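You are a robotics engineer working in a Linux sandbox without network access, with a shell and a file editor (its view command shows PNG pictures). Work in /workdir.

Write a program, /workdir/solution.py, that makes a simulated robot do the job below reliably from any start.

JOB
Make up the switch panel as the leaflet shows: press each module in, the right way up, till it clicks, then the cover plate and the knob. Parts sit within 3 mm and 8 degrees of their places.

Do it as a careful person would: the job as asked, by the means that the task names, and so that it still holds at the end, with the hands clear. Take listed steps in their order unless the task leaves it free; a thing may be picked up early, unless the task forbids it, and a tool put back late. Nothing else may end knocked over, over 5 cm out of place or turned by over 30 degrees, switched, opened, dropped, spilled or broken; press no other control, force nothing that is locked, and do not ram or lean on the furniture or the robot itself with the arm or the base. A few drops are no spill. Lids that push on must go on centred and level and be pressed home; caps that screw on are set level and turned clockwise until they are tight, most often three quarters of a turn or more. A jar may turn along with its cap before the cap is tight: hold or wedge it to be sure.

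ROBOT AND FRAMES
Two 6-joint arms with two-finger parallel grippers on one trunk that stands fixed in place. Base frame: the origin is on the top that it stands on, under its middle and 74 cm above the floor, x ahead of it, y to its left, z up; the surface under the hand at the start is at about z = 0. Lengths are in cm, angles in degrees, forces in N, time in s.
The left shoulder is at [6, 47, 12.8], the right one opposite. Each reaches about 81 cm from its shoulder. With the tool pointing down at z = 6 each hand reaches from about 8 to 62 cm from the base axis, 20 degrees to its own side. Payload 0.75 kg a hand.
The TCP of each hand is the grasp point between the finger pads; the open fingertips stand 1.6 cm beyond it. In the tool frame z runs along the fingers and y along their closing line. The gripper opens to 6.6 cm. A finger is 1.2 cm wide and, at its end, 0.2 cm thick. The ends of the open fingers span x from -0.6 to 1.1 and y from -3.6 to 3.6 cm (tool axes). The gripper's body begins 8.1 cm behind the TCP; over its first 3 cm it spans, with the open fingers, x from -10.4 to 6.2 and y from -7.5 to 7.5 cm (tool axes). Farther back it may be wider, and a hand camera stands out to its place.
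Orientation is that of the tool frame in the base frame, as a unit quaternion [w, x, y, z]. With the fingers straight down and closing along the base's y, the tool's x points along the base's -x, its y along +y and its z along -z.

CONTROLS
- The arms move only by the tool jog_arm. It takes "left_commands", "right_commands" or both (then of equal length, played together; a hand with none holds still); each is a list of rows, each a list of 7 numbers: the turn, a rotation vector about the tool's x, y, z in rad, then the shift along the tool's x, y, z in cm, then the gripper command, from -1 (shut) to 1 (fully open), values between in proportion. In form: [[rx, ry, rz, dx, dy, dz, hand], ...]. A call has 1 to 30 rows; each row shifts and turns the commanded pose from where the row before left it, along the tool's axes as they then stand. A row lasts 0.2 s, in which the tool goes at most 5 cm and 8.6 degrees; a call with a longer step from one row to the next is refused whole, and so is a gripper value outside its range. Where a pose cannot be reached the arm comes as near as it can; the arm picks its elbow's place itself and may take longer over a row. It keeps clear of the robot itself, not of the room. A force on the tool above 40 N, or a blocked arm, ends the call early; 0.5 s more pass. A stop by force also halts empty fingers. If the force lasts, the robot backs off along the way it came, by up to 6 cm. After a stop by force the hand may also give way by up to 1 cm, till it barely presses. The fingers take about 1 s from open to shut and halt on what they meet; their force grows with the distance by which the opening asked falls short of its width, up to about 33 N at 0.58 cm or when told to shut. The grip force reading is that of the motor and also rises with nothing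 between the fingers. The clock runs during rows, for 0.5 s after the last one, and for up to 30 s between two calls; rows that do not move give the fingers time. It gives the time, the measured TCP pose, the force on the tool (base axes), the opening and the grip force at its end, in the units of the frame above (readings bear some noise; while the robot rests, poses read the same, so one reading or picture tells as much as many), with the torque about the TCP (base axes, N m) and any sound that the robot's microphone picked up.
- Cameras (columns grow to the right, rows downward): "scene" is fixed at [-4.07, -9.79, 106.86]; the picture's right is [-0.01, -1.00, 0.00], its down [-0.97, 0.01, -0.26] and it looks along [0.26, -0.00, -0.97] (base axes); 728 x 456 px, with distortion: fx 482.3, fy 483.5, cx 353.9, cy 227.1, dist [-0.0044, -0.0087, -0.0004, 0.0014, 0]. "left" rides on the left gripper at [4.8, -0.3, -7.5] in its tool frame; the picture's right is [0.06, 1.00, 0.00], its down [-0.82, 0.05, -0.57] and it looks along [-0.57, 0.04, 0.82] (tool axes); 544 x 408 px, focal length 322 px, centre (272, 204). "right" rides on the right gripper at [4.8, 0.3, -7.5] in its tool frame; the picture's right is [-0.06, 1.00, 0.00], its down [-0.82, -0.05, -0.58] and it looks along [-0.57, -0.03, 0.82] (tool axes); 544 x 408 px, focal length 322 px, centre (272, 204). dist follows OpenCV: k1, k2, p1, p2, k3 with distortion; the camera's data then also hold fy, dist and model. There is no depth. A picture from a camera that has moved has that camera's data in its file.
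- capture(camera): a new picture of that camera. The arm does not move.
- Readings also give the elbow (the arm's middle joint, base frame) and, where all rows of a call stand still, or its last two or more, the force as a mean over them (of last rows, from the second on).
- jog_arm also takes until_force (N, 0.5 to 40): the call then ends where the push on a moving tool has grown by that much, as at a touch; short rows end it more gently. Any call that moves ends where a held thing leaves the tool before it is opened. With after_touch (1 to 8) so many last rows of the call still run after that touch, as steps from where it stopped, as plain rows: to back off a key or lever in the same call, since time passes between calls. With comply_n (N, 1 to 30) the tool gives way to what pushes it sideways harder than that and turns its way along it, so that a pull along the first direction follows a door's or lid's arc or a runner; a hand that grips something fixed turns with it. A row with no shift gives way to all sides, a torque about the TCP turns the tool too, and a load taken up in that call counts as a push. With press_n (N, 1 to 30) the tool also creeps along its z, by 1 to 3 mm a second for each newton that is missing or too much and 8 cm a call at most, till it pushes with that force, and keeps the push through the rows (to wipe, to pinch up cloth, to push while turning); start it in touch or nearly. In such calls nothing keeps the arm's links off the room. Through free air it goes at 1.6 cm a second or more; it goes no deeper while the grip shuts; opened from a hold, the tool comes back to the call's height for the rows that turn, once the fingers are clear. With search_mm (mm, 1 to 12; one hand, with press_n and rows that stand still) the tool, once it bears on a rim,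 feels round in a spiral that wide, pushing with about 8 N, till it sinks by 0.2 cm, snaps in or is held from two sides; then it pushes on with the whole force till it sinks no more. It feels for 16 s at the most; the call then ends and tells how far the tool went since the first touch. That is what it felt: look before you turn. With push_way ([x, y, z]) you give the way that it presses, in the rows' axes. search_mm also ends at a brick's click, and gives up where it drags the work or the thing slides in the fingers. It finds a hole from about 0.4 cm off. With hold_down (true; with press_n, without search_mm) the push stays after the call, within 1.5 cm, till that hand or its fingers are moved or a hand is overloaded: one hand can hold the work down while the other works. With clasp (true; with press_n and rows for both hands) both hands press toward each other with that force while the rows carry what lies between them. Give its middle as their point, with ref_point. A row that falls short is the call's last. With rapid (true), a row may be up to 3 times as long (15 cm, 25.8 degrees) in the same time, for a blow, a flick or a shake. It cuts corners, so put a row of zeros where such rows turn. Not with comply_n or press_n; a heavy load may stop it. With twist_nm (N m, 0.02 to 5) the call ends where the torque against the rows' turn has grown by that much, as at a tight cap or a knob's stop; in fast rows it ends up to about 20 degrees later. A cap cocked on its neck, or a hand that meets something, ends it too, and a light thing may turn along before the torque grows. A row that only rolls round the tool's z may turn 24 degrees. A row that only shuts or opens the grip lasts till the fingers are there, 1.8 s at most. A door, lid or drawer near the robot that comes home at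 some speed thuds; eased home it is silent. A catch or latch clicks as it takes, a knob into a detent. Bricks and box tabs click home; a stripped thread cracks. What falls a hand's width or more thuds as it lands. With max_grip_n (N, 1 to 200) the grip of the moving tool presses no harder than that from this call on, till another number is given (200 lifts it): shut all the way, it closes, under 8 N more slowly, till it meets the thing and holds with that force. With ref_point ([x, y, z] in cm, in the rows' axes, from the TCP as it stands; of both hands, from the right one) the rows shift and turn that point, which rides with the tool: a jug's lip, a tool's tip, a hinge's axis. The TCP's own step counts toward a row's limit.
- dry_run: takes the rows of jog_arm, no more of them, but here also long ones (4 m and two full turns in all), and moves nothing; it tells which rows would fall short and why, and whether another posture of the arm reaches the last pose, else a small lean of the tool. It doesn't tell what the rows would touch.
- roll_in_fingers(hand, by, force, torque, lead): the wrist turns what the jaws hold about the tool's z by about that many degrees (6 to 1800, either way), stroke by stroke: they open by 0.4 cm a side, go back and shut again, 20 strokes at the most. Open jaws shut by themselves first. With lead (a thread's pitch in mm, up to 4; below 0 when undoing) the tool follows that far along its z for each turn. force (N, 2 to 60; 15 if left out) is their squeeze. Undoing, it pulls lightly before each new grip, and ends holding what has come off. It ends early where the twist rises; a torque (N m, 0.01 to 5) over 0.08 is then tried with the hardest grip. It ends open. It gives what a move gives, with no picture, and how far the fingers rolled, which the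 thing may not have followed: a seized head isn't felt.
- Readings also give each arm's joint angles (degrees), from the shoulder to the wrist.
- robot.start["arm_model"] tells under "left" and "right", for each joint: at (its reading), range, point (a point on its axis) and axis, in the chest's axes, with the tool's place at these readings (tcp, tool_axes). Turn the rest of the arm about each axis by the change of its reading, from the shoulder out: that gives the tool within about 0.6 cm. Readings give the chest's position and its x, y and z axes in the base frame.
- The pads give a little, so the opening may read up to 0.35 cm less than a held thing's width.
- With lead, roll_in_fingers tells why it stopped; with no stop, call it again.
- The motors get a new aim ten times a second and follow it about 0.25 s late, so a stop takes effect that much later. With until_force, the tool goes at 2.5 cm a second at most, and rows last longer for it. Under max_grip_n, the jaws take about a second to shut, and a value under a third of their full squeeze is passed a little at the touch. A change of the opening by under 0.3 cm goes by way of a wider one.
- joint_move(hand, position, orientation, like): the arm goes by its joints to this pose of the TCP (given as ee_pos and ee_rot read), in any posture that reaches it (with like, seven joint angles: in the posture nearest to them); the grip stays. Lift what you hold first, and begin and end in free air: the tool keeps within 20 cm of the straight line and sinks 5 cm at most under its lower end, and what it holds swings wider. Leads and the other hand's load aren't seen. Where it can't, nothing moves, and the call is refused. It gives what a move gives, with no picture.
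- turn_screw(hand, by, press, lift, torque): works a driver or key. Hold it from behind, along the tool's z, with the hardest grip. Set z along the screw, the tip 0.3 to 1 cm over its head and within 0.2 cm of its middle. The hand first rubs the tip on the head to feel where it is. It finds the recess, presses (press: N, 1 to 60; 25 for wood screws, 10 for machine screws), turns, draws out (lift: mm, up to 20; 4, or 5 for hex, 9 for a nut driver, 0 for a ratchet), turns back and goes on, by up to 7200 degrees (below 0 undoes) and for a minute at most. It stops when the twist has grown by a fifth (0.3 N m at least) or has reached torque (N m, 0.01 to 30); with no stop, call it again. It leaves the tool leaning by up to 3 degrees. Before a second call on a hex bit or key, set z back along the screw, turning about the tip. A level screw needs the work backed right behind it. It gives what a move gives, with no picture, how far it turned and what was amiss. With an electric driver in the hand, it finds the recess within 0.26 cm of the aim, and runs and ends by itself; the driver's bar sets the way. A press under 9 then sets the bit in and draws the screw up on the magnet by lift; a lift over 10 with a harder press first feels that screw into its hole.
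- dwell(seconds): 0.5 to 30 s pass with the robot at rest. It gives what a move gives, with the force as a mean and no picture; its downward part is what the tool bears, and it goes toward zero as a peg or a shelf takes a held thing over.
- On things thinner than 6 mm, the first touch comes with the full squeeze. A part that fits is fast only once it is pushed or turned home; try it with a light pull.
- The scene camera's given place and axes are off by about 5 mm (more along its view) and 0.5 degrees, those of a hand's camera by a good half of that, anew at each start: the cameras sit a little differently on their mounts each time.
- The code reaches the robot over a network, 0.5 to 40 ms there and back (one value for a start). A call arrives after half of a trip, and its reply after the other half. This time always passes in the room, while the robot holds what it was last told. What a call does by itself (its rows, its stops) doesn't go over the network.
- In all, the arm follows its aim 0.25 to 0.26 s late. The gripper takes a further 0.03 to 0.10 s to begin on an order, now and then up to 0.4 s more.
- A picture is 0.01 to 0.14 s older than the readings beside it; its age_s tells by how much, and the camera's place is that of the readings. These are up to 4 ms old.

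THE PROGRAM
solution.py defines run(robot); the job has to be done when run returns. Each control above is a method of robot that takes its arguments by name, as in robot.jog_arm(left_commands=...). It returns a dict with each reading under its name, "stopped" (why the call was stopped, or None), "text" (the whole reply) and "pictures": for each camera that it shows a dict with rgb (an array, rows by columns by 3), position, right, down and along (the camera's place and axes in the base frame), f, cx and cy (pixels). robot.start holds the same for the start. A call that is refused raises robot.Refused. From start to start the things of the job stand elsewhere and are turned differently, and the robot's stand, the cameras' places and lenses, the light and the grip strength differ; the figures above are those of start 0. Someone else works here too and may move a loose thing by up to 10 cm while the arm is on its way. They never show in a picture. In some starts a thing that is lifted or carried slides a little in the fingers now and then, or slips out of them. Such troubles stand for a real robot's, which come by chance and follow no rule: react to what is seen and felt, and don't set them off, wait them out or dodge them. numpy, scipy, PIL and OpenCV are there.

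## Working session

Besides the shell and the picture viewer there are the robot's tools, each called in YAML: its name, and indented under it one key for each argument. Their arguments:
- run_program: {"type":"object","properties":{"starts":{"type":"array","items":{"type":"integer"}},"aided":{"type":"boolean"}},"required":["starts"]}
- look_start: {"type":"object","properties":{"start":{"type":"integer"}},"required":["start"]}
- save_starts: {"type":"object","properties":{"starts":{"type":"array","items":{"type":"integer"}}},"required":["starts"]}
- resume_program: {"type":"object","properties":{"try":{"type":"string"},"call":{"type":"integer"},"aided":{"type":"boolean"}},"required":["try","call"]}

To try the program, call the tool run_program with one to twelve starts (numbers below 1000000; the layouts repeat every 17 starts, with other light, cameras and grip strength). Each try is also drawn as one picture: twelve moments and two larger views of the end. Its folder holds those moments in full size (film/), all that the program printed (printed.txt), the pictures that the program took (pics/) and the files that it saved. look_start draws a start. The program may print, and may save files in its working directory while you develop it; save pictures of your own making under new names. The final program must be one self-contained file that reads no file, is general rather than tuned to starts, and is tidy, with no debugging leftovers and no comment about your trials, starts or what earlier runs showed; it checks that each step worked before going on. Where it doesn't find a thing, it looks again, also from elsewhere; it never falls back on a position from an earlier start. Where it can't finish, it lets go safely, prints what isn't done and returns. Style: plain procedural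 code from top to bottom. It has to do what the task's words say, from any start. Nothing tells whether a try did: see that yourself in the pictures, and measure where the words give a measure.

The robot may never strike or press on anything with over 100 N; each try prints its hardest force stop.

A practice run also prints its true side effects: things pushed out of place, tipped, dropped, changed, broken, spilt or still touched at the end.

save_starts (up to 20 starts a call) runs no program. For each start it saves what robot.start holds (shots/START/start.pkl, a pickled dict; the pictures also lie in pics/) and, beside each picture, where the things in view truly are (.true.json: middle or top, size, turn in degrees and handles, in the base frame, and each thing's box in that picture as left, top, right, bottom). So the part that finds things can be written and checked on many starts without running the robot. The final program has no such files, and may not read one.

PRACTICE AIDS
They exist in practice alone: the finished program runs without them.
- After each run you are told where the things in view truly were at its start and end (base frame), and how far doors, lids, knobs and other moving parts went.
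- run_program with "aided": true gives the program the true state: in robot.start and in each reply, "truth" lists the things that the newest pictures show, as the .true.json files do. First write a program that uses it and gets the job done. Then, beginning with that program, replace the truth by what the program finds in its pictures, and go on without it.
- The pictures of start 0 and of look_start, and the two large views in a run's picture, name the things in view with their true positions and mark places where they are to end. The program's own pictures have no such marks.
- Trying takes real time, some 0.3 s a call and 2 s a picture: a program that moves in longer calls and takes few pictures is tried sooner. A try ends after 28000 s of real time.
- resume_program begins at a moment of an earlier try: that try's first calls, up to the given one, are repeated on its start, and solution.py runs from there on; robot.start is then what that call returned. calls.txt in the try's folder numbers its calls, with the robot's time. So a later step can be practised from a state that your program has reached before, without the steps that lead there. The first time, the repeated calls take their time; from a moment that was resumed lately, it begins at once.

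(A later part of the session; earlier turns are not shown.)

run_program:
  starts: [56,59,63,64,65,53,66,67,51,52,61,57]
  aided: true

```text
start 56: the program ran to its end; ended at 1031 s after 599 calls; force stops 0; side effects: none; picture: runs/030_start56/film.png
truly, at the start (base frame, cm): plain rocker module middle [12.4, 3.9, 1.7], turned 66.0 degrees; plain rocker module middle [25.5, -31.3, 1.7], turned 93.0 degrees; plain rocker module middle [33.3, 20.4, 1.7], turned 3.0 degrees; plain rocker module middle [42.8, 5.5, 1.7], turned -173.0 degrees; red-lit rocker module middle [16.8, -28.0, 1.8], turned -19.0 degrees; blank module middle [23.4, 8.8, 1.5], turned -160.0 degrees; fan regulator module middle [40.6, -1.7, 2.1], turned 29.0 degrees; black charger module middle [34.7, 11.5, 1.5], turned -144.0 degrees; amber lamp module middle [24.5, -41.7, 1.7], turned 156.0 degrees; red-lit rocker module middle [11.6, -3.1, 1.8], turned 173.0 degrees; socket module middle [30.6, 2.6, 1.5], turned -95.0 degrees; red-lit rocker module middle [27.0, -53.7, 1.8], turned 65.0 degrees; socket module middle [43.7, 15.8, 1.5], turned -107.0 degrees; grey regulator knob middle [11.0, 18.4, 0.8], turned -133.0 degrees; white cover plate middle [39.5, -37.1, 2.0], turned -89.0 degrees; leaflet middle [60.4, -13.9, 13.3], turned -87.0 degrees
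truly, at the end (base frame, cm): plain rocker module middle [31.2, -9.4, 4.7], turned -90.0 degrees; plain rocker module middle [31.2, -7.1, 4.8], turned -90.0 degrees; plain rocker module middle [31.2, -11.6, 4.7], turned -90.0 degrees; plain rocker module middle [31.2, -13.9, 4.7], turned -90.0 degrees; red-lit rocker module middle [23.9, -18.4, 4.8], turned -90.0 degrees; blank module middle [31.2, -18.4, 4.5], turned -90.0 degrees; fan regulator module middle [31.2, -21.7, 5.1], turned -90.0 degrees; black charger module middle [23.9, -7.1, 4.5], turned -90.0 degrees; amber lamp module middle [23.9, -9.4, 4.7], turned -90.0 degrees; red-lit rocker module middle [23.9, -11.6, 4.8], turned -90.0 degrees; socket module middle [23.9, -15.0, 4.5], turned -91.0 degrees; red-lit rocker module middle [31.1, -16.1, 4.9], turned -91.0 degrees; socket module middle [23.9, -21.7, 4.5], turned -90.0 degrees; grey regulator knob middle [31.2, -21.7, 6.9], turned 134.0 degrees; white cover plate middle [27.5, -15.0, 5.6], turned 90.0 degrees; beech plate rest middle [39.5, -37.1, 0.8], turned -89.0 degrees
wall 1569 cpu 51 sim 1031 calls 599

start 59: the program ran to its end; ended at 2618 s after 1486 calls; force stops 2, the hardest at 42 N; side effects: none; picture: runs/030_start59/film.png
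truly, at the start (base frame, cm): plain rocker module middle [22.0, 8.0, 1.7], turned 176.0 degrees; plain rocker module middle [7.0, -34.8, 1.7], turned -11.0 degrees; plain rocker module middle [15.0, 24.2, 1.7], turned -119.0 degrees; plain rocker module middle [36.6, 17.5, 1.7], turned 84.0 degrees; red-lit rocker module middle [2.5, -20.8, 1.8], turned 90.0 degrees; blank module middle [22.8, 19.4, 1.5], turned -87.0 degrees; fan regulator module middle [39.0, 9.0, 2.1], turned -63.0 degrees; black charger module middle [29.3, 11.6, 1.5], turned 172.0 degrees; amber lamp module middle [12.8, -29.4, 1.7], turned -116.0 degrees; red-lit rocker module middle [3.3, 11.4, 1.8], turned 65.0 degrees; socket module middle [37.7, -1.3, 1.5], turned -174.0 degrees; red-lit rocker module middle [-4.0, -37.4, 1.8], turned -179.0 degrees; socket module middle [35.3, 24.9, 1.5], turned 171.0 degrees; grey regulator knob middle [8.8, 17.4, 0.8], turned -133.0 degrees; white cover plate middle [29.2, -35.7, 2.0], turned -87.0 degrees; beech plate rest middle [29.2, -35.7, 0.8], turned -87.0 degrees
truly, at the end (base frame, cm): plain rocker module middle [26.1, -4.4, 4.8], turned -91.0 degrees; plain rocker module middle [25.9, -6.6, 6.0], turned -90.0 degrees; plain rocker module middle [26.2, -2.1, 4.8], turned -90.0 degrees; plain rocker module middle [26.2, -8.9, 4.8], turned -90.0 degrees; red-lit rocker module middle [26.2, -11.1, 4.8], turned -90.0 degrees; blank module middle [26.2, -13.4, 4.5], turned -90.0 degrees; fan regulator module middle [26.1, -16.8, 5.1], turned -90.0 degrees; black charger module middle [18.9, -2.1, 4.5], turned -90.0 degrees; amber lamp module middle [18.9, -4.4, 4.8], turned -90.0 degrees; red-lit rocker module middle [18.8, -6.6, 4.8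], turned -90.0 degrees; socket module middle [18.9, -16.8, 4.5], turned -90.0 degrees; red-lit rocker module middle [18.9, -13.4, 4.9], turned -90.0 degrees; socket module middle [18.8, -10.0, 4.5], turned -90.0 degrees; grey regulator knob middle [8.8, 17.4, 0.8], turned -133.0 degrees; white cover plate middle [29.2, -35.7, 2.0], turned -87.0 degrees; beech plate rest middle [29.2, -35.7, 0.8], turned -87.0 degrees
limit"]: raise RuntimeError("practice limit")
                                      ^^^^^^^^^^^^^^^^^^^^^^^^^^^^^^^^^^^^
RuntimeError: practice limit

wall 3420 cpu 541 sim 2618 calls 1486

start 63: the program ran to its end; ended at 1043 s after 714 calls; force stops 0; side effects: none; picture: runs/030_start63/film.png
truly, at the start (base frame, cm): plain rocker module middle [19.5, 23.7, 1.7], turned -26.0 degrees; plain rocker module middle [6.5, -15.4, 1.7], turned -51.0 degrees; plain rocker module middle [20.4, 39.9, 1.7], turned -81.0 degrees; plain rocker module middle [32.6, 27.6, 1.7], turned -113.0 degrees; red-lit rocker module middle [3.2, -8.9, 1.8], turned -48.0 degrees; blank module middle [3.8, 30.3, 1.5], turned -13.0 degrees; fan regulator module middle [32.7, 8.9, 2.1], turned -18.0 degrees; black charger module middle [21.6, 31.7, 1.5], turned -81.0 degrees; amber lamp module middle [7.9, -31.5, 1.7], turned 10.0 degrees; red-lit rocker module middle [11.9, 23.9, 1.8], turned 64.0 degrees; socket module middle [32.8, 18.5, 1.5], turned -124.0 degrees; red-lit rocker module middle [-3.6, -33.7, 1.8], turned 54.0 degrees; socket module middle [28.2, 33.4, 1.5], turned -178.0 degrees; grey regulator knob middle [29.6, 39.9, 0.8], turned -26.0 degrees; white cover plate middle [25.1, -21.4, 2.0], turned -71.0 degrees; beech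 plate rest middle [25.1, -21.4, 0.8], turned -71.0 degrees
truly, at the end (base frame, cm): plain rocker module middle [21.2, 12.9, 4.7], turned -90.0 degrees; plain rocker module middle [21.2, 8.4, 4.7], turned -90.0 degrees; plain rocker module middle [21.2, 6.1, 4.7], turned -90.0 degrees; plain rocker module middle [21.2, 10.6, 4.7], turned -90.0 degrees; red-lit rocker module middle [13.9, 8.4, 4.8], turned -90.0 degrees; blank module middle [21.2, 1.6, 4.5], turned -90.0 degrees; fan regulator module middle [21.1, -1.7, 5.1], turned -90.0 degrees; black charger module middle [13.9, 12.9, 4.5], turned -90.0 degrees; amber lamp module middle [13.9, 10.6, 4.7], turned -90.0 degrees; red-lit rocker module middle [21.2, 3.9, 4.8], turned -90.0 degrees; socket module middle [13.9, -1.7, 4.5], turned -91.0 degrees; red-lit rocker module middle [13.9, 1.6, 4.8], turned -90.0 degrees; socket module middle [13.8, 5.0, 4.5], turned -90.0 degrees; grey regulator knob middle [21.2, -1.8, 6.9], turned 34.0 degrees; white cover plate middle [17.5, 5.0, 5.6], turned -90.0 degrees; beech plate rest middle [25.1, -21.4, 0.8], turned -71.0 degrees
wall 1463 cpu 61 sim 1043 calls 714

start 64: the program ran to its end; ended at 968 s after 563 calls; force stops 0; side effects: none; picture: runs/030_start64/film.png
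truly, at the start (base frame, cm): plain rocker module middle [5.0, 10.7, 1.7], turned 73.0 degrees; plain rocker module middle [5.2, -13.5, 1.7], turned 63.0 degrees; plain rocker module middle [23.9, 32.3, 1.7], turned 52.0 degrees; plain rocker module middle [36.0, 25.1, 1.7], turned -121.0 degrees; red-lit rocker module middle [22.8, -23.4, 1.8], turned 64.0 degrees; blank module middle [14.9, 26.7, 1.5], turned -159.0 degrees; fan regulator module middle [35.9, 11.0, 2.1], turned -87.0 degrees; black charger module middle [23.8, 24.9, 1.5], turned 31.0 degrees; amber lamp module middle [0.7, -29.4, 1.7], turned 92.0 degrees; red-lit rocker module middle [13.4, 16.6, 1.8], turned 54.0 degrees; socket module middle [21.7, 15.6, 1.5], turned 166.0 degrees; red-lit rocker module middle [21.8, -33.8, 1.8], turned -56.0 degrees; socket module middle [41.4, 34.3, 1.5], turned 121.0 degrees; grey regulator knob middle [-0.2, 27.6, 0.8], turned -167.0 degrees; white cover plate middle [38.8, -32.2, 2.0], turned -88.0 degrees; beech plate rest middle [38.8, -32.2, 0.8], turned -88.0 degrees
truly, at the end (base frame, cm): plain rocker module middle [26.1, -3.9, 4.8], turned -90.0 degrees; plain rocker module middle [26.2, 0.6, 4.7], turned -90.0 degrees; plain rocker module middle [26.2, 2.9, 4.8], turned -90.0 degrees; plain rocker module middle [26.2, -1.6, 4.8], turned -90.0 degrees; red-lit rocker module middle [18.9, -8.4, 4.8], turned -90.0 degrees; blank module middle [26.2, -8.4, 4.6], turned -90.0 degrees; fan regulator module middle [26.1, -11.8, 5.1], turned -90.0 degrees; black charger module middle [18.9, 2.9, 4.5], turned -90.0 degrees; amber lamp module middle [18.9, 0.6, 4.7], turned 90.0 degrees; red-lit rocker module middle [18.9, -1.6, 4.8], turned -90.0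 degrees; socket module middle [18.8, -5.0, 4.5], turned -90.0 degrees; red-lit rocker module middle [26.2, -6.1, 4.8], turned -90.0 degrees; socket module middle [18.9, -11.7, 4.5], turned -90.0 degrees; grey regulator knob middle [26.1, -11.8, 6.9], turned -70.0 degrees; white cover plate middle [22.5, -5.0, 5.6], turned 90.0 degrees; beech plate rest middle [38.8, -32.2, 0.8], turned -88.0 degrees
wall 1369 cpu 53 sim 968 calls 563

start 65: the program ran to its end; ended at 928 s after 558 calls; force stops 0; side effects: none; picture: runs/030_start65/film.png
truly, at the start (base frame, cm): plain rocker module middle [0.8, 14.1, 1.7], turned 57.0 degrees; plain rocker module middle [26.0, -12.0, 1.7], turned -11.0 degrees; plain rocker module middle [31.7, 40.6, 1.7], turned 96.0 degrees; plain rocker module middle [50.8, 25.5, 1.7], turned -83.0 degrees; red-lit rocker module middle [12.1, -3.0, 1.8], turned -83.0 degrees; blank module middle [7.4, 21.7, 1.5], turned 110.0 degrees; fan regulator module middle [46.8, 16.6, 2.1], turned -93.0 degrees; black charger module middle [29.4, 32.2, 1.5], turned -66.0 degrees; amber lamp module middle [12.6, -14.6, 1.7], turned 118.0 degrees; red-lit rocker module middle [20.4, 26.1, 1.8], turned -177.0 degrees; socket module middle [30.7, 22.8, 1.5], turned -105.0 degrees; red-lit rocker module middle [22.2, -30.3, 1.8], turned -123.0 degrees; socket module middle [46.8, 37.4, 1.5], turned 51.0 degrees; grey regulator knob middle [19.7, 34.7, 0.8], turned 167.0 degrees; white cover plate middle [38.3, -20.2, 2.0], turned -95.0 degrees; beech plate rest middle [38.3, -20.2, 0.8], turned -95.0 degrees
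truly, at the end (base frame, cm): plain rocker module middle [31.2, 12.9, 4.7], turned -90.0 degrees; plain rocker module middle [31.2, 8.4, 4.8], turned -90.0 degrees; plain rocker module middle [31.2, 6.1, 4.8], turned -90.0 degrees; plain rocker module middle [31.2, 10.6, 4.7], turned -90.0 degrees; red-lit rocker module middle [23.9, 8.4, 4.8], turned -90.0 degrees; blank module middle [31.2, 1.6, 4.5], turned 90.0 degrees; fan regulator module middle [31.1, -1.7, 5.1], turned -91.0 degrees; black charger module middle [23.8, 12.9, 4.6], turned -91.0 degrees; amber lamp module middle [23.9, 10.6, 4.7], turned 90.0 degrees; red-lit rocker module middle [31.2, 3.9, 4.8], turned -90.0 degrees; socket module middle [23.8, 5.0, 4.5], turned -90.0 degrees; red-lit rocker module middle [23.9, 1.6, 4.8], turned -90.0 degrees; socket module middle [23.8, -1.7, 4.5], turned -89.0 degrees; grey regulator knob middle [31.1, -1.7, 6.9], turned 102.0 degrees; white cover plate middle [27.5, 5.0, 5.6], turned -90.0 degrees; beech plate rest middle [38.3, -20.2, 0.8], turned -95.0 degrees
wall 1331 cpu 54 sim 928 calls 558

start 53: the program ran to its end; ended at 975 s after 577 calls; force stops 0; side effects: none; picture: runs/030_start53/film.png
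truly, at the start (base frame, cm): plain rocker module middle [29.6, 11.6, 1.7], turned 100.0 degrees; plain rocker module middle [18.3, -29.1, 1.7], turned -2.0 degrees; plain rocker module middle [43.1, 30.2, 1.7], turned -61.0 degrees; plain rocker module middle [47.2, 22.4, 1.7], turned 64.0 degrees; red-lit rocker module middle [15.5, -18.9, 1.8], turned 93.0 degrees; blank module middle [28.8, 29.1, 1.5], turned 110.0 degrees; fan regulator module middle [39.3, 19.7, 2.1], turned -145.0 degrees; black charger module middle [20.7, 21.0, 1.5], turned -106.0 degrees; amber lamp module middle [7.0, -31.3, 1.7], turned -104.0 degrees; red-lit rocker module middle [8.9, 12.7, 1.8], turned -169.0 degrees; socket module middle [38.8, 11.6, 1.5], turned -101.0 degrees; red-lit rocker module middle [22.6, -41.3, 1.8], turned -69.0 degrees; socket module middle [56.6, 22.8, 1.5], turned 129.0 degrees; grey regulator knob middle [29.1, 21.2, 0.8], turned 100.0 degrees; white cover plate middle [36.2, -33.1, 2.0], turned -100.0 degrees; leaflet middle [59.1, -12.4, 13.3], turned -96.0 degrees
truly, at the end (base frame, cm): plain rocker module middle [31.2, -3.9, 4.8], turned -90.0 degrees; plain rocker module middle [31.2, -1.6, 4.8], turned -90.0 degrees; plain rocker module middle [31.2, 0.6, 4.7], turned -90.0 degrees; plain rocker module middle [31.2, 2.9, 4.8], turned -90.0 degrees; red-lit rocker module middle [31.2, -6.1, 4.8], turned -90.0 degrees; blank module middle [31.2, -8.4, 4.5], turned 90.0 degrees; fan regulator module middle [31.1, -11.8, 5.1], turned -90.0 degrees; black charger module middle [23.9, 2.9, 4.6], turned -90.0 degrees; amber lamp module middle [23.9, 0.6, 4.7], turned -90.0 degrees; red-lit rocker module middle [23.9, -1.6, 4.8], turned -90.0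 degrees; socket module middle [23.8, -5.0, 4.5], turned -90.0 degrees; red-lit rocker module middle [23.9, -8.4, 4.8], turned -90.0 degrees; socket module middle [23.9, -11.7, 4.5], turned -90.0 degrees; grey regulator knob middle [31.1, -11.8, 6.9], turned 6.0 degrees; white cover plate middle [27.5, -5.0, 5.6], turned -90.0 degrees; beech plate rest middle [36.2, -33.1, 0.8], turned -100.0 degrees
wall 1361 cpu 52 sim 975 calls 577

start 66: the program ran to its end; ended at 1072 s after 725 calls; force stops 0; side effects: none; picture: runs/030_start66/film.png
truly, at the start (base frame, cm): plain rocker module middle [12.2, 21.7, 1.7], turned -60.0 degrees; plain rocker module middle [9.8, -20.3, 1.7], turned -20.0 degrees; plain rocker module middle [27.7, 43.3, 1.7], turned 76.0 degrees; plain rocker module middle [28.3, 35.8, 1.7], turned -106.0 degrees; red-lit rocker module middle [23.7, -10.5, 1.8], turned -38.0 degrees; blank module middle [23.8, 29.6, 1.5], turned -66.0 degrees; fan regulator module middle [40.5, 23.3, 2.1], turned -27.0 degrees; black charger module middle [31.6, 31.0, 1.5], turned -89.0 degrees; amber lamp module middle [20.7, -19.9, 1.7], turned 159.0 degrees; red-lit rocker module middle [24.8, 24.1, 1.8], turned 59.0 degrees; socket module middle [32.9, 23.6, 1.5], turned -128.0 degrees; red-lit rocker module middle [18.6, -38.4, 1.8], turned 119.0 degrees; socket module middle [47.1, 32.9, 1.5], turned 130.0 degrees; grey regulator knob middle [9.6, 35.8, 0.8], turned 5.0 degrees; white cover plate middle [35.8, -27.6, 2.0], turned -87.0 degrees; beech plate rest middle [35.8, -27.6, 0.8], turned -87.0 degrees
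truly, at the end (base frame, cm): plain rocker module middle [31.2, 8.4, 4.7], turned -90.0 degrees; plain rocker module middle [31.2, 6.1, 4.7], turned -90.0 degrees; plain rocker module middle [31.2, 10.6, 4.7], turned -90.0 degrees; plain rocker module middle [31.2, 12.9, 4.7], turned -90.0 degrees; red-lit rocker module middle [23.9, 8.4, 4.8], turned -90.0 degrees; blank module middle [31.2, 1.6, 4.5], turned -90.0 degrees; fan regulator module middle [31.1, -1.7, 5.1], turned -90.0 degrees; black charger module middle [23.9, 12.9, 4.5], turned -90.0 degrees; amber lamp module middle [23.9, 10.6, 4.7], turned -90.0 degrees; red-lit rocker module middle [31.2, 3.9, 4.8], turned -90.0 degrees; socket module middle [23.8, 5.0, 4.5], turned -90.0 degrees; red-lit rocker module middle [23.9, 1.6, 4.8], turned -90.0 degrees; socket module middle [23.8, -1.8, 4.5], turned -90.0 degrees; grey regulator knob middle [31.1, -1.7, 6.9], turned -90.0 degrees; white cover plate middle [27.5, 5.0, 5.6], turned -90.0 degrees; beech plate rest middle [35.8, -27.5, 0.8], turned -87.0 degrees
wall 1605 cpu 56 sim 1072 calls 725

start 67: the program ran to its end; ended at 1001 s after 739 calls; force stops 0; side effects: none; picture: runs/030_start67/film.png
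truly, at the start (base frame, cm): plain rocker module middle [6.2, 9.2, 1.7], turned 44.0 degrees; plain rocker module middle [21.8, -33.3, 1.7], turned 126.0 degrees; plain rocker module middle [16.7, 22.5, 1.7], turned -57.0 degrees; plain rocker module middle [41.4, 10.1, 1.7], turned -121.0 degrees; red-lit rocker module middle [8.0, -18.5, 1.8], turned 23.0 degrees; blank module middle [23.0, 31.3, 1.5], turned 62.0 degrees; fan regulator module middle [42.6, -6.2, 2.1], turned -76.0 degrees; black charger module middle [42.7, 20.6, 1.5], turned 14.0 degrees; amber lamp module middle [5.4, -33.3, 1.7], turned 67.0 degrees; red-lit rocker module middle [27.3, 21.3, 1.8], turned 16.0 degrees; socket module middle [26.8, 12.1, 1.5], turned 8.0 degrees; red-lit rocker module middle [20.6, -45.4, 1.8], turned 63.0 degrees; socket module middle [33.9, 32.5, 1.5], turned 78.0 degrees; grey regulator knob middle [11.7, 34.3, 0.8], turned 39.0 degrees; white cover plate middle [37.9, -33.9, 2.0], turned -101.0 degrees; beech plate rest middle [37.9, -33.9, 0.8], turned -101.0 degrees
truly, at the end (base frame, cm): plain rocker module middle [31.1, -3.9, 4.8], turned -91.0 degrees; plain rocker module middle [31.2, -1.6, 4.8], turned -90.0 degrees; plain rocker module middle [31.2, 2.9, 4.8], turned -90.0 degrees; plain rocker module middle [31.2, 0.6, 4.8], turned -90.0 degrees; red-lit rocker module middle [31.1, -6.1, 4.9], turned -90.0 degrees; blank module middle [31.1, -8.3, 4.6], turned 90.0 degrees; fan regulator module middle [31.1, -11.8, 5.1], turned -90.0 degrees; black charger module middle [23.9, 2.9, 4.5], turned -90.0 degrees; amber lamp module middle [23.9, 0.6, 4.8], turned -90.0 degrees; red-lit rocker module middle [23.9, -1.6, 4.9], turned -90.0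 degrees; socket module middle [23.8, -11.7, 4.5], turned -90.0 degrees; red-lit rocker module middle [23.9, -8.4, 4.8], turned -90.0 degrees; socket module middle [23.8, -5.0, 4.5], turned -90.0 degrees; grey regulator knob middle [31.1, -11.8, 6.9], turned 127.0 degrees; white cover plate middle [27.5, -5.0, 5.6], turned -90.0 degrees; beech plate rest middle [37.9, -33.9, 0.8], turned -101.0 degrees
wall 1554 cpu 58 sim 1001 calls 739

start 51: the program ran to its end; ended at 937 s after 571 calls; force stops 0; side effects: none; picture: runs/030_start51/film.png
truly, at the start (base frame, cm): plain rocker module middle [12.8, 6.0, 1.7], turned -96.0 degrees; plain rocker module middle [5.5, -19.1, 1.7], turned -83.0 degrees; plain rocker module middle [24.2, 26.2, 1.7], turned -166.0 degrees; plain rocker module middle [30.8, 24.4, 1.7], turned 125.0 degrees; red-lit rocker module middle [15.8, -27.8, 1.8], turned -141.0 degrees; blank module middle [0.8, 13.6, 1.5], turned 61.0 degrees; fan regulator module middle [41.1, 9.9, 2.1], turned 144.0 degrees; black charger module middle [37.9, 19.7, 1.5], turned -89.0 degrees; amber lamp module middle [9.8, -35.3, 1.7], turned -10.0 degrees; red-lit rocker module middle [21.4, 14.8, 1.8], turned 73.0 degrees; socket module middle [30.5, 13.8, 1.5], turned -171.0 degrees; red-lit rocker module middle [25.0, -41.9, 1.8], turned -85.0 degrees; socket module middle [37.9, 27.9, 1.5], turned 76.0 degrees; grey regulator knob middle [7.8, 22.0, 0.8], turned -98.0 degrees; white cover plate middle [36.8, -27.3, 2.0], turned -92.0 degrees; beech plate rest middle [36.8, -27.3, 0.8], turned -92.0 degrees
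truly, at the end (base frame, cm): plain rocker module middle [31.2, 0.6, 4.7], turned -90.0 degrees; plain rocker module middle [31.2, -1.6, 4.7], turned -90.0 degrees; plain rocker module middle [31.2, 2.9, 4.7], turned -90.0 degrees; plain rocker module middle [31.2, -3.9, 4.8], turned -90.0 degrees; red-lit rocker module middle [23.9, -1.6, 4.9], turned -90.0 degrees; blank module middle [31.2, -8.4, 4.5], turned 90.0 degrees; fan regulator module middle [31.1, -11.8, 5.1], turned -90.0 degrees; black charger module middle [23.9, 2.9, 4.5], turned -90.0 degrees; amber lamp module middle [23.9, 0.7, 4.8], turned -90.0 degrees; red-lit rocker module middle [23.9, -8.4, 4.8], turned -90.0 degrees; socket module middle [23.8, -11.7, 4.5], turned -90.0 degrees; red-lit rocker module middle [31.2, -6.1, 4.8], turned -90.0 degrees; socket module middle [23.8, -5.0, 4.5], turned -90.0 degrees; grey regulator knob middle [31.1, -11.8, 6.9], turned 52.0 degrees; white cover plate middle [27.5, -5.0, 5.6], turned -90.0 degrees; beech plate rest middle [36.8, -27.3, 0.8], turned -92.0 degrees
wall 1377 cpu 61 sim 937 calls 571

start 52: the program ran to its end; ended at 994 s after 688 calls; force stops 0; side effects: none; picture: runs/030_start52/film.png
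truly, at the start (base frame, cm): plain rocker module middle [23.6, 8.8, 1.7], turned -90.0 degrees; plain rocker module middle [36.9, 31.0, 1.7], turned -165.0 degrees; plain rocker module middle [43.6, 20.3, 1.7], turned -51.0 degrees; red-lit rocker module middle [9.7, -20.4, 1.8], turned 165.0 degrees; blank module middle [23.3, 22.6, 1.5], turned 127.0 degrees; fan regulator module middle [45.0, 1.0, 2.1], turned 88.0 degrees; black charger module middle [33.4, 23.2, 1.5], turned -29.0 degrees; amber lamp module middle [10.5, -32.6, 1.7], turned 9.0 degrees; red-lit rocker module middle [10.1, 9.3, 1.8], turned -94.0 degrees; socket module middle [30.3, 12.9, 1.5], turned -73.0 degrees; red-lit rocker module middle [38.8, -50.3, 1.8], turned 134.0 degrees; socket module middle [44.1, 13.0, 1.5], turned 119.0 degrees; grey regulator knob middle [20.6, 34.3, 0.8], turned 5.0 degrees; white cover plate middle [38.7, -27.8, 2.0], turned -83.0 degrees; leaflet middle [60.5, -3.1, 13.3], turned -86.0 degrees; beech plate rest middle [38.7, -27.8, 0.8], turned -83.0 degrees
truly, at the end (base frame, cm): plain rocker module middle [31.2, 2.9, 4.8], turned -90.0 degrees; plain rocker module middle [31.2, -1.6, 4.8], turned -90.0 degrees; plain rocker module middle [31.2, 0.6, 4.8], turned -90.0 degrees; plain rocker module middle [31.2, -3.9, 4.8], turned -90.0 degrees; red-lit rocker module middle [31.2, -6.1, 4.8], turned -90.0 degrees; blank module middle [31.2, -8.4, 4.6], turned 90.0 degrees; fan regulator module middle [31.1, -11.8, 5.1], turned -90.0 degrees; black charger module middle [23.9, 2.9, 4.5], turned -90.0 degrees; amber lamp module middle [23.9, 0.6, 4.8], turned 90.0 degrees; red-lit rocker module middle [23.9, -1.7, 4.8], turned -90.0 degrees;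 socket module middle [23.9, -5.0, 4.5], turned -90.0 degrees; red-lit rocker module middle [23.9, -8.4, 4.8], turned -90.0 degrees; socket module middle [23.8, -11.7, 4.5], turned -90.0 degrees; grey regulator knob middle [31.1, -11.8, 6.9], turned 145.0 degrees; white cover plate middle [27.5, -5.0, 5.6], turned 90.0 degrees; beech plate rest middle [38.7, -27.8, 0.8], turned -83.0 degrees
wall 1525 cpu 56 sim 994 calls 688

start 61: the program ran to its end; ended at 1046 s after 630 calls; force stops 0; side effects: none; picture: runs/030_start61/film.png
truly, at the start (base frame, cm): plain rocker module middle [11.8, 0.2, 1.7], turned -75.0 degrees; plain rocker module middle [15.7, -21.3, 1.7], turned 136.0 degrees; plain rocker module middle [26.3, 35.4, 1.7], turned -143.0 degrees; plain rocker module middle [29.4, 25.9, 1.7], turned -105.0 degrees; red-lit rocker module middle [23.2, -19.9, 1.8], turned -41.0 degrees; blank module middle [4.8, 15.8, 1.5], turned -135.0 degrees; fan regulator module middle [41.5, 6.6, 2.1], turned -94.0 degrees; black charger module middle [35.6, 22.2, 1.5], turned -156.0 degrees; amber lamp module middle [11.5, -28.1, 1.7], turned -88.0 degrees; red-lit rocker module middle [13.0, 18.3, 1.8], turned -133.0 degrees; socket module middle [29.5, 13.1, 1.5], turned -91.0 degrees; red-lit rocker module middle [6.7, -35.2, 1.8], turned -111.0 degrees; socket module middle [42.3, 27.1, 1.5], turned 129.0 degrees; grey regulator knob middle [11.1, 25.0, 0.8], turned -112.0 degrees; white cover plate middle [34.4, -36.5, 2.0], turned -85.0 degrees; beech plate rest middle [34.4, -36.5, 0.8], turned -85.0 degrees
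truly, at the end (base frame, cm): plain rocker module middle [31.2, -1.6, 4.7], turned -90.0 degrees; plain rocker module middle [31.2, 0.6, 4.8], turned -90.0 degrees; plain rocker module middle [31.2, 2.9, 4.8], turned -90.0 degrees; plain rocker module middle [31.2, -3.9, 4.8], turned -90.0 degrees; red-lit rocker module middle [31.2, -6.1, 4.8], turned -90.0 degrees; blank module middle [31.1, -8.4, 4.6], turned -90.0 degrees; fan regulator module middle [31.1, -11.8, 5.1], turned -91.0 degrees; black charger module middle [23.9, 2.9, 4.5], turned -90.0 degrees; amber lamp module middle [23.9, 0.6, 4.7], turned -90.0 degrees; red-lit rocker module middle [23.9, -1.7, 4.8], turned -90.0 degrees; socket module middle [23.8, -5.0, 4.5], turned -90.0 degrees; red-lit rocker module middle [23.9, -8.4, 4.8], turned -90.0 degrees; socket module middle [23.9, -11.7, 4.5], turned -91.0 degrees; grey regulator knob middle [31.1, -11.8, 6.9], turned 9.0 degrees; white cover plate middle [27.5, -5.0, 5.6], turned 90.0 degrees; beech plate rest middle [34.4, -36.5, 0.8], turned -85.0 degrees
wall 1493 cpu 62 sim 1046 calls 630

start 57: the program ran to its end; ended at 1202 s after 691 calls; force stops 0; side effects: none; picture: runs/030_start57/film.png
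truly, at the start (base frame, cm): plain rocker module middle [12.0, -7.4, 1.7], turned 130.0 degrees; plain rocker module middle [11.6, -26.1, 1.7], turned -158.0 degrees; plain rocker module middle [28.7, 13.6, 1.7], turned 91.0 degrees; plain rocker module middle [41.4, 7.6, 1.7], turned 160.0 degrees; red-lit rocker module middle [17.2, -29.5, 1.8], turned -28.0 degrees; blank module middle [16.1, 7.8, 1.5], turned -148.0 degrees; fan regulator module middle [41.6, -5.0, 2.1], turned 156.0 degrees; black charger module middle [23.8, 8.5, 1.5], turned 58.0 degrees; amber lamp module middle [18.8, -36.3, 1.7], turned -25.0 degrees; red-lit rocker module middle [14.0, 1.5, 1.8], turned -115.0 degrees; socket module middle [31.6, 5.1, 1.5], turned -93.0 degrees; red-lit rocker module middle [19.4, -57.0, 1.8], turned 48.0 degrees; socket module middle [53.3, 7.5, 1.5], turned 71.0 degrees; grey regulator knob middle [26.6, 26.7, 0.8], turned 115.0 degrees; white cover plate middle [35.4, -46.7, 2.0], turned -88.0 degrees; leaflet middle [56.5, -19.1, 13.3], turned -89.0 degrees
truly, at the end (base frame, cm): plain rocker module middle [31.2, -9.4, 4.7], turned -90.0 degrees; plain rocker module middle [31.2, -7.1, 4.8], turned -90.0 degrees; plain rocker module middle [31.2, -11.6, 4.8], turned -90.0 degrees; plain rocker module middle [31.2, -13.9, 4.8], turned -90.0 degrees; red-lit rocker module middle [23.9, -11.6, 4.8], turned -90.0 degrees; blank module middle [31.2, -18.4, 4.5], turned -90.0 degrees; fan regulator module middle [31.1, -21.8, 5.1], turned -90.0 degrees; black charger module middle [23.9, -7.1, 4.5], turned -90.0 degrees; amber lamp module middle [23.9, -9.4, 4.8], turned 90.0 degrees; red-lit rocker module middle [31.2, -16.1, 4.8], turned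 -90.0 degrees; socket module middle [23.8, -15.0, 4.5], turned -90.0 degrees; red-lit rocker module middle [23.9, -18.3, 4.9], turned -90.0 degrees; socket module middle [23.9, -21.8, 4.5], turned -91.0 degrees; grey regulator knob middle [31.1, -21.8, 6.9], turned 72.0 degrees; white cover plate middle [27.5, -15.0, 5.6], turned 90.0 degrees; beech plate rest middle [35.4, -46.7, 0.8], turned -88.0 degrees
wall 1610 cpu 78 sim 1202 calls 691
```

```bash
cd /workdir; grep -n "STEP" runs/030_start59/trace.txt | head -20; awk '/STEP plain/{k++} k==3' runs/030_start59/trace.txt | grep -v " dry " | head -70 | cut -c1-150
```

```text
20:  40   93.8 STEP plain
50:  74  149.5 STEP plain
76: 105  197.2 STEP plain
420: 457  803.9 STEP plain
564: 577 1085.8 STEP red
675: 670 1156.0 STEP blank
750: 722 1254.5 STEP regulator
821: 774 1350.6 STEP charger
892: 823 1436.1 STEP amber
946: 860 1495.7 STEP red
1195:1085 1587.4 STEP socket
1253:1124 1650.6 STEP red
1393:1246 1715.3 STEP socket
1441:1279 1768.7 STEP plain
 105  197.2 STEP plain
 105  197.2 plan plain 7.55 left [37.24 17.37] 4.50 [ 0.   -8.    0.    0.25  0.    2.86] [26.69 -6.84  4.38] 0
 108  205.1 track plain 0.82 [-0.08  0.01 -0.08  0.   -0.    0.02]
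 110  207.7 track plain 0.00 [ 1.61 -1.48 -3.29  0.48  0.35  0.18]
 148  207.7 plan plain 17.95 right [  7.46 -35.37] 2.20 [-12.56  12.56  89.36   0.     0.6    3.7 ] [26.69 -6.84  4.38] 0
 152  221.7 track plain 0.84 [-0.    0.   -0.03 -0.    0.    0.07]
 155  224.3 track plain 0.68 [-0.03  0.    0.02  0.01 -0.    0.07]
 155  224.3 face plain 2.15
 157  228.4 grasp [0.02 0.02 0.05]
 158  229.4 width 2.09 2.20
 160  232.1 SLID 0.52 0.71 [  0.33 -15.31   0.11   0.08   0.     0.07]
 160  232.1 plan plain 10.58 right held 2.20 [-24.27  24.81  87.61   0.01   0.86   3.53] [26.69 -6.84  4.38] 0
 162  236.9 held 0.58 0.62 [-0.01  0.07  0.01  0.   -0.01 -0.01]
 162  236.9 panel 0.94 [ 0.06  0.18 -0.1   0.02  0.06  0.01]
 162  236.9 miss [-1.26  0.72 -0.12  1.26 -0.25  3.44]
 168  247.4 SLID 0.60 0.70 [ 0.15  7.3  -0.04 -0.12 -0.01  0.29]
 168  247.4 panel 0.91 [ 0.15  0.19 -0.09  0.05  0.01 -0.01]
 168  247.4 miss [-0.23  6.74  0.33 -0.42  0.   -0.26]
 172  254.0 held 0.66 0.64 [ 0.   -0.01 -0.02  0.    0.    0.01]
 172  254.0 panel 0.86 [ 0.15  0.24 -0.15  0.02  0.04 -0.02]
 172  254.0 miss [ 0.2   0.23 -0.16  0.03 -0.01  0.02]
 174  257.7 held 0.67 0.65 [-0.   -0.02  0.01  0.   -0.    0.  ]
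 174  257.7 panel 0.90 [ 0.13  0.2  -0.2   0.05  0.04  0.  ]
 174  257.7 lowered [ 0.01 -0.07  1.72 -0.01 -0.01  1.72] [-0.95 -0.34 -0.23]
 176  259.9 held 0.66 0.65 [-0.01 -0.02  0.    0.   -0.   -0.  ]
 176  259.9 panel 0.90 [ 0.1   0.27 -0.2   0.05  0.03 -0.  ]
 176  259.9 lowered [-0.01 -0.11  1.72 -0.04 -0.04  1.72] [-1.13 -0.41 -0.2 ]
 178  262.1 held 0.66 0.62 [-0.   -0.03  0.01  0.   -0.    0.  ]
 178  262.1 panel 0.90 [ 0.08  0.17 -0.13  0.05  0.   -0.  ]
 178  262.1 lowered [-0.05 -0.14  1.72 -0.08 -0.06  1.72] [-1.33 -0.49 -0.14]
 182  268.6 panel 0.99 [-0.07  0.16 -0.13  0.07  0.01 -0.01]
 182  268.6 home 0.40 [ 0.16 -0.02 -0.31  0.06 -0.02  0.08]
 182  268.6 lies 0.68 [ 9.44  0.25 -0.49  0.02 -0.08  1.  ]
 186  275.2 press 8 [-0.08  0.14  0.55]
 187  277.1 press 14 [-0.09  0.19  0.53]
 188  279.0 press 20 [-0.09  0.22  0.51]
 189  280.9 press 26 [-0.07  0.28  0.5 ]
 190  282.9 press 30 [-0.08  0.34  0.51]
 191  284.8 press 30 [-0.1   0.37  0.49]
 196  290.8 panel 0.96 [-0.06  0.22 -0.01  0.05  0.02  0.02]
 196  290.8 home 0.51 [ 0.12 -0.03 -0.6   0.05 -0.09  0.01]
 196  290.8 lies 0.67 [10.18 -0.14 -0.56 -0.01 -0.11  0.91]
 198  293.2 panel 0.95 [ 0.06 -0.02 -0.02  0.04 -0.    0.02]
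 198  293.2 home 0.47 [-0.15  0.03  0.5  -0.09 -0.12 -0.06]
 198  293.2 lies 0.79 [ 9.33 -0.68  1.69 -0.06 -0.11  0.84]
 198  293.2 plan blank 10.65 right [26.62 -6.78] 4.50 [  0.    -0.   180.    -0.28   0.     3.82] [ 40. -10.   0.] None
 200  296.8 track blank 0.70 [-0.34 -8.07  2.43  0.36  0.12  0.03]
 200  296.8 LOOK FURTHER plain survey 0
 202  304.1 cover 0.58 1.00 [ -0.    -0.01 -86.66  29.57 -35.98   1.61]
 202  304.1 parts [('cover', 30.0, -36.0), ('knob', 9.0, 17.0), ('blank', 23.0, 19.0), ('red', 4.0, 11.0), ('socket', 36.0, 25.0), ('red', 44.0, 14.0)
 202  304.1 LOOK FURTHER plain look_at [ -3.7  -37.62   1.69]
 204  313.6 LOOK FURTHER plain look_at [ 13.22 -29.74   1.69]
 206  320.6 LOOK FURTHER plain look_at [  2.9  -21.03   1.7 ]
 208  325.6 LOOK FURTHER plain look_at [44.33 13.87  1.64]
 211  338.1 plan plain 12.09 left [44.49 13.9 ] 4.50 [ 0.   -8.    0.    0.11  0.    3.85] [26.69 -6.84  4.38] 0
 213  348.4 track plain 0.74 [-0.04  0.02  0.08  0.   -0.01  0.05]
 215  351.5 track plain 0.77 [-0.25  0.03 -0.04 -0.03 -0.04  0.02]
 215  351.5 face plain 7.89
 217  355.4 grasp [-0.04  0.05  0.03]
 218  356.9 width 4.38 4.50
 220  359.6 held 0.87 0.86 [ 0.03 -0.06 -0.05  0.01  0.03  0.06]
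 220  359.6 plan plain 6.72 left held 4.50 [ 0.03 -7.94 -0.04  0.13 -0.03  3.89] [26.69 -6.84  4.38] 0
 223  367.4 held 0.82 0.83 [-0.06  0.13  0.    0.    0.   -0.  ]
 223  367.4 panel 0.90 [-0.06  0.23 -0.12  0.05 -0.08  0.05]
 223  367.4 miss [ 1.51  0.22  0.32 -0.27  0.51  2.74]
 233  385.5 SLID 0.68 0.84 [-0.2   2.28  0.04 -0.02  0.   -0.03]
 233  385.5 panel 0.86 [-0.1   0.22 -0.11  0.05 -0.05  0.05]
 233  385.5 miss [ 0.44 -1.78  0.07  0.08 -0.41  1.54]
 243  402.5 SLID 0.56 0.87 [-0.29  3.93  0.05 -0.04 -0.   -0.05]
 243  402.5 panel 0.82 [-0.03  0.09  0.    0.04 -0.05  0.05]
```

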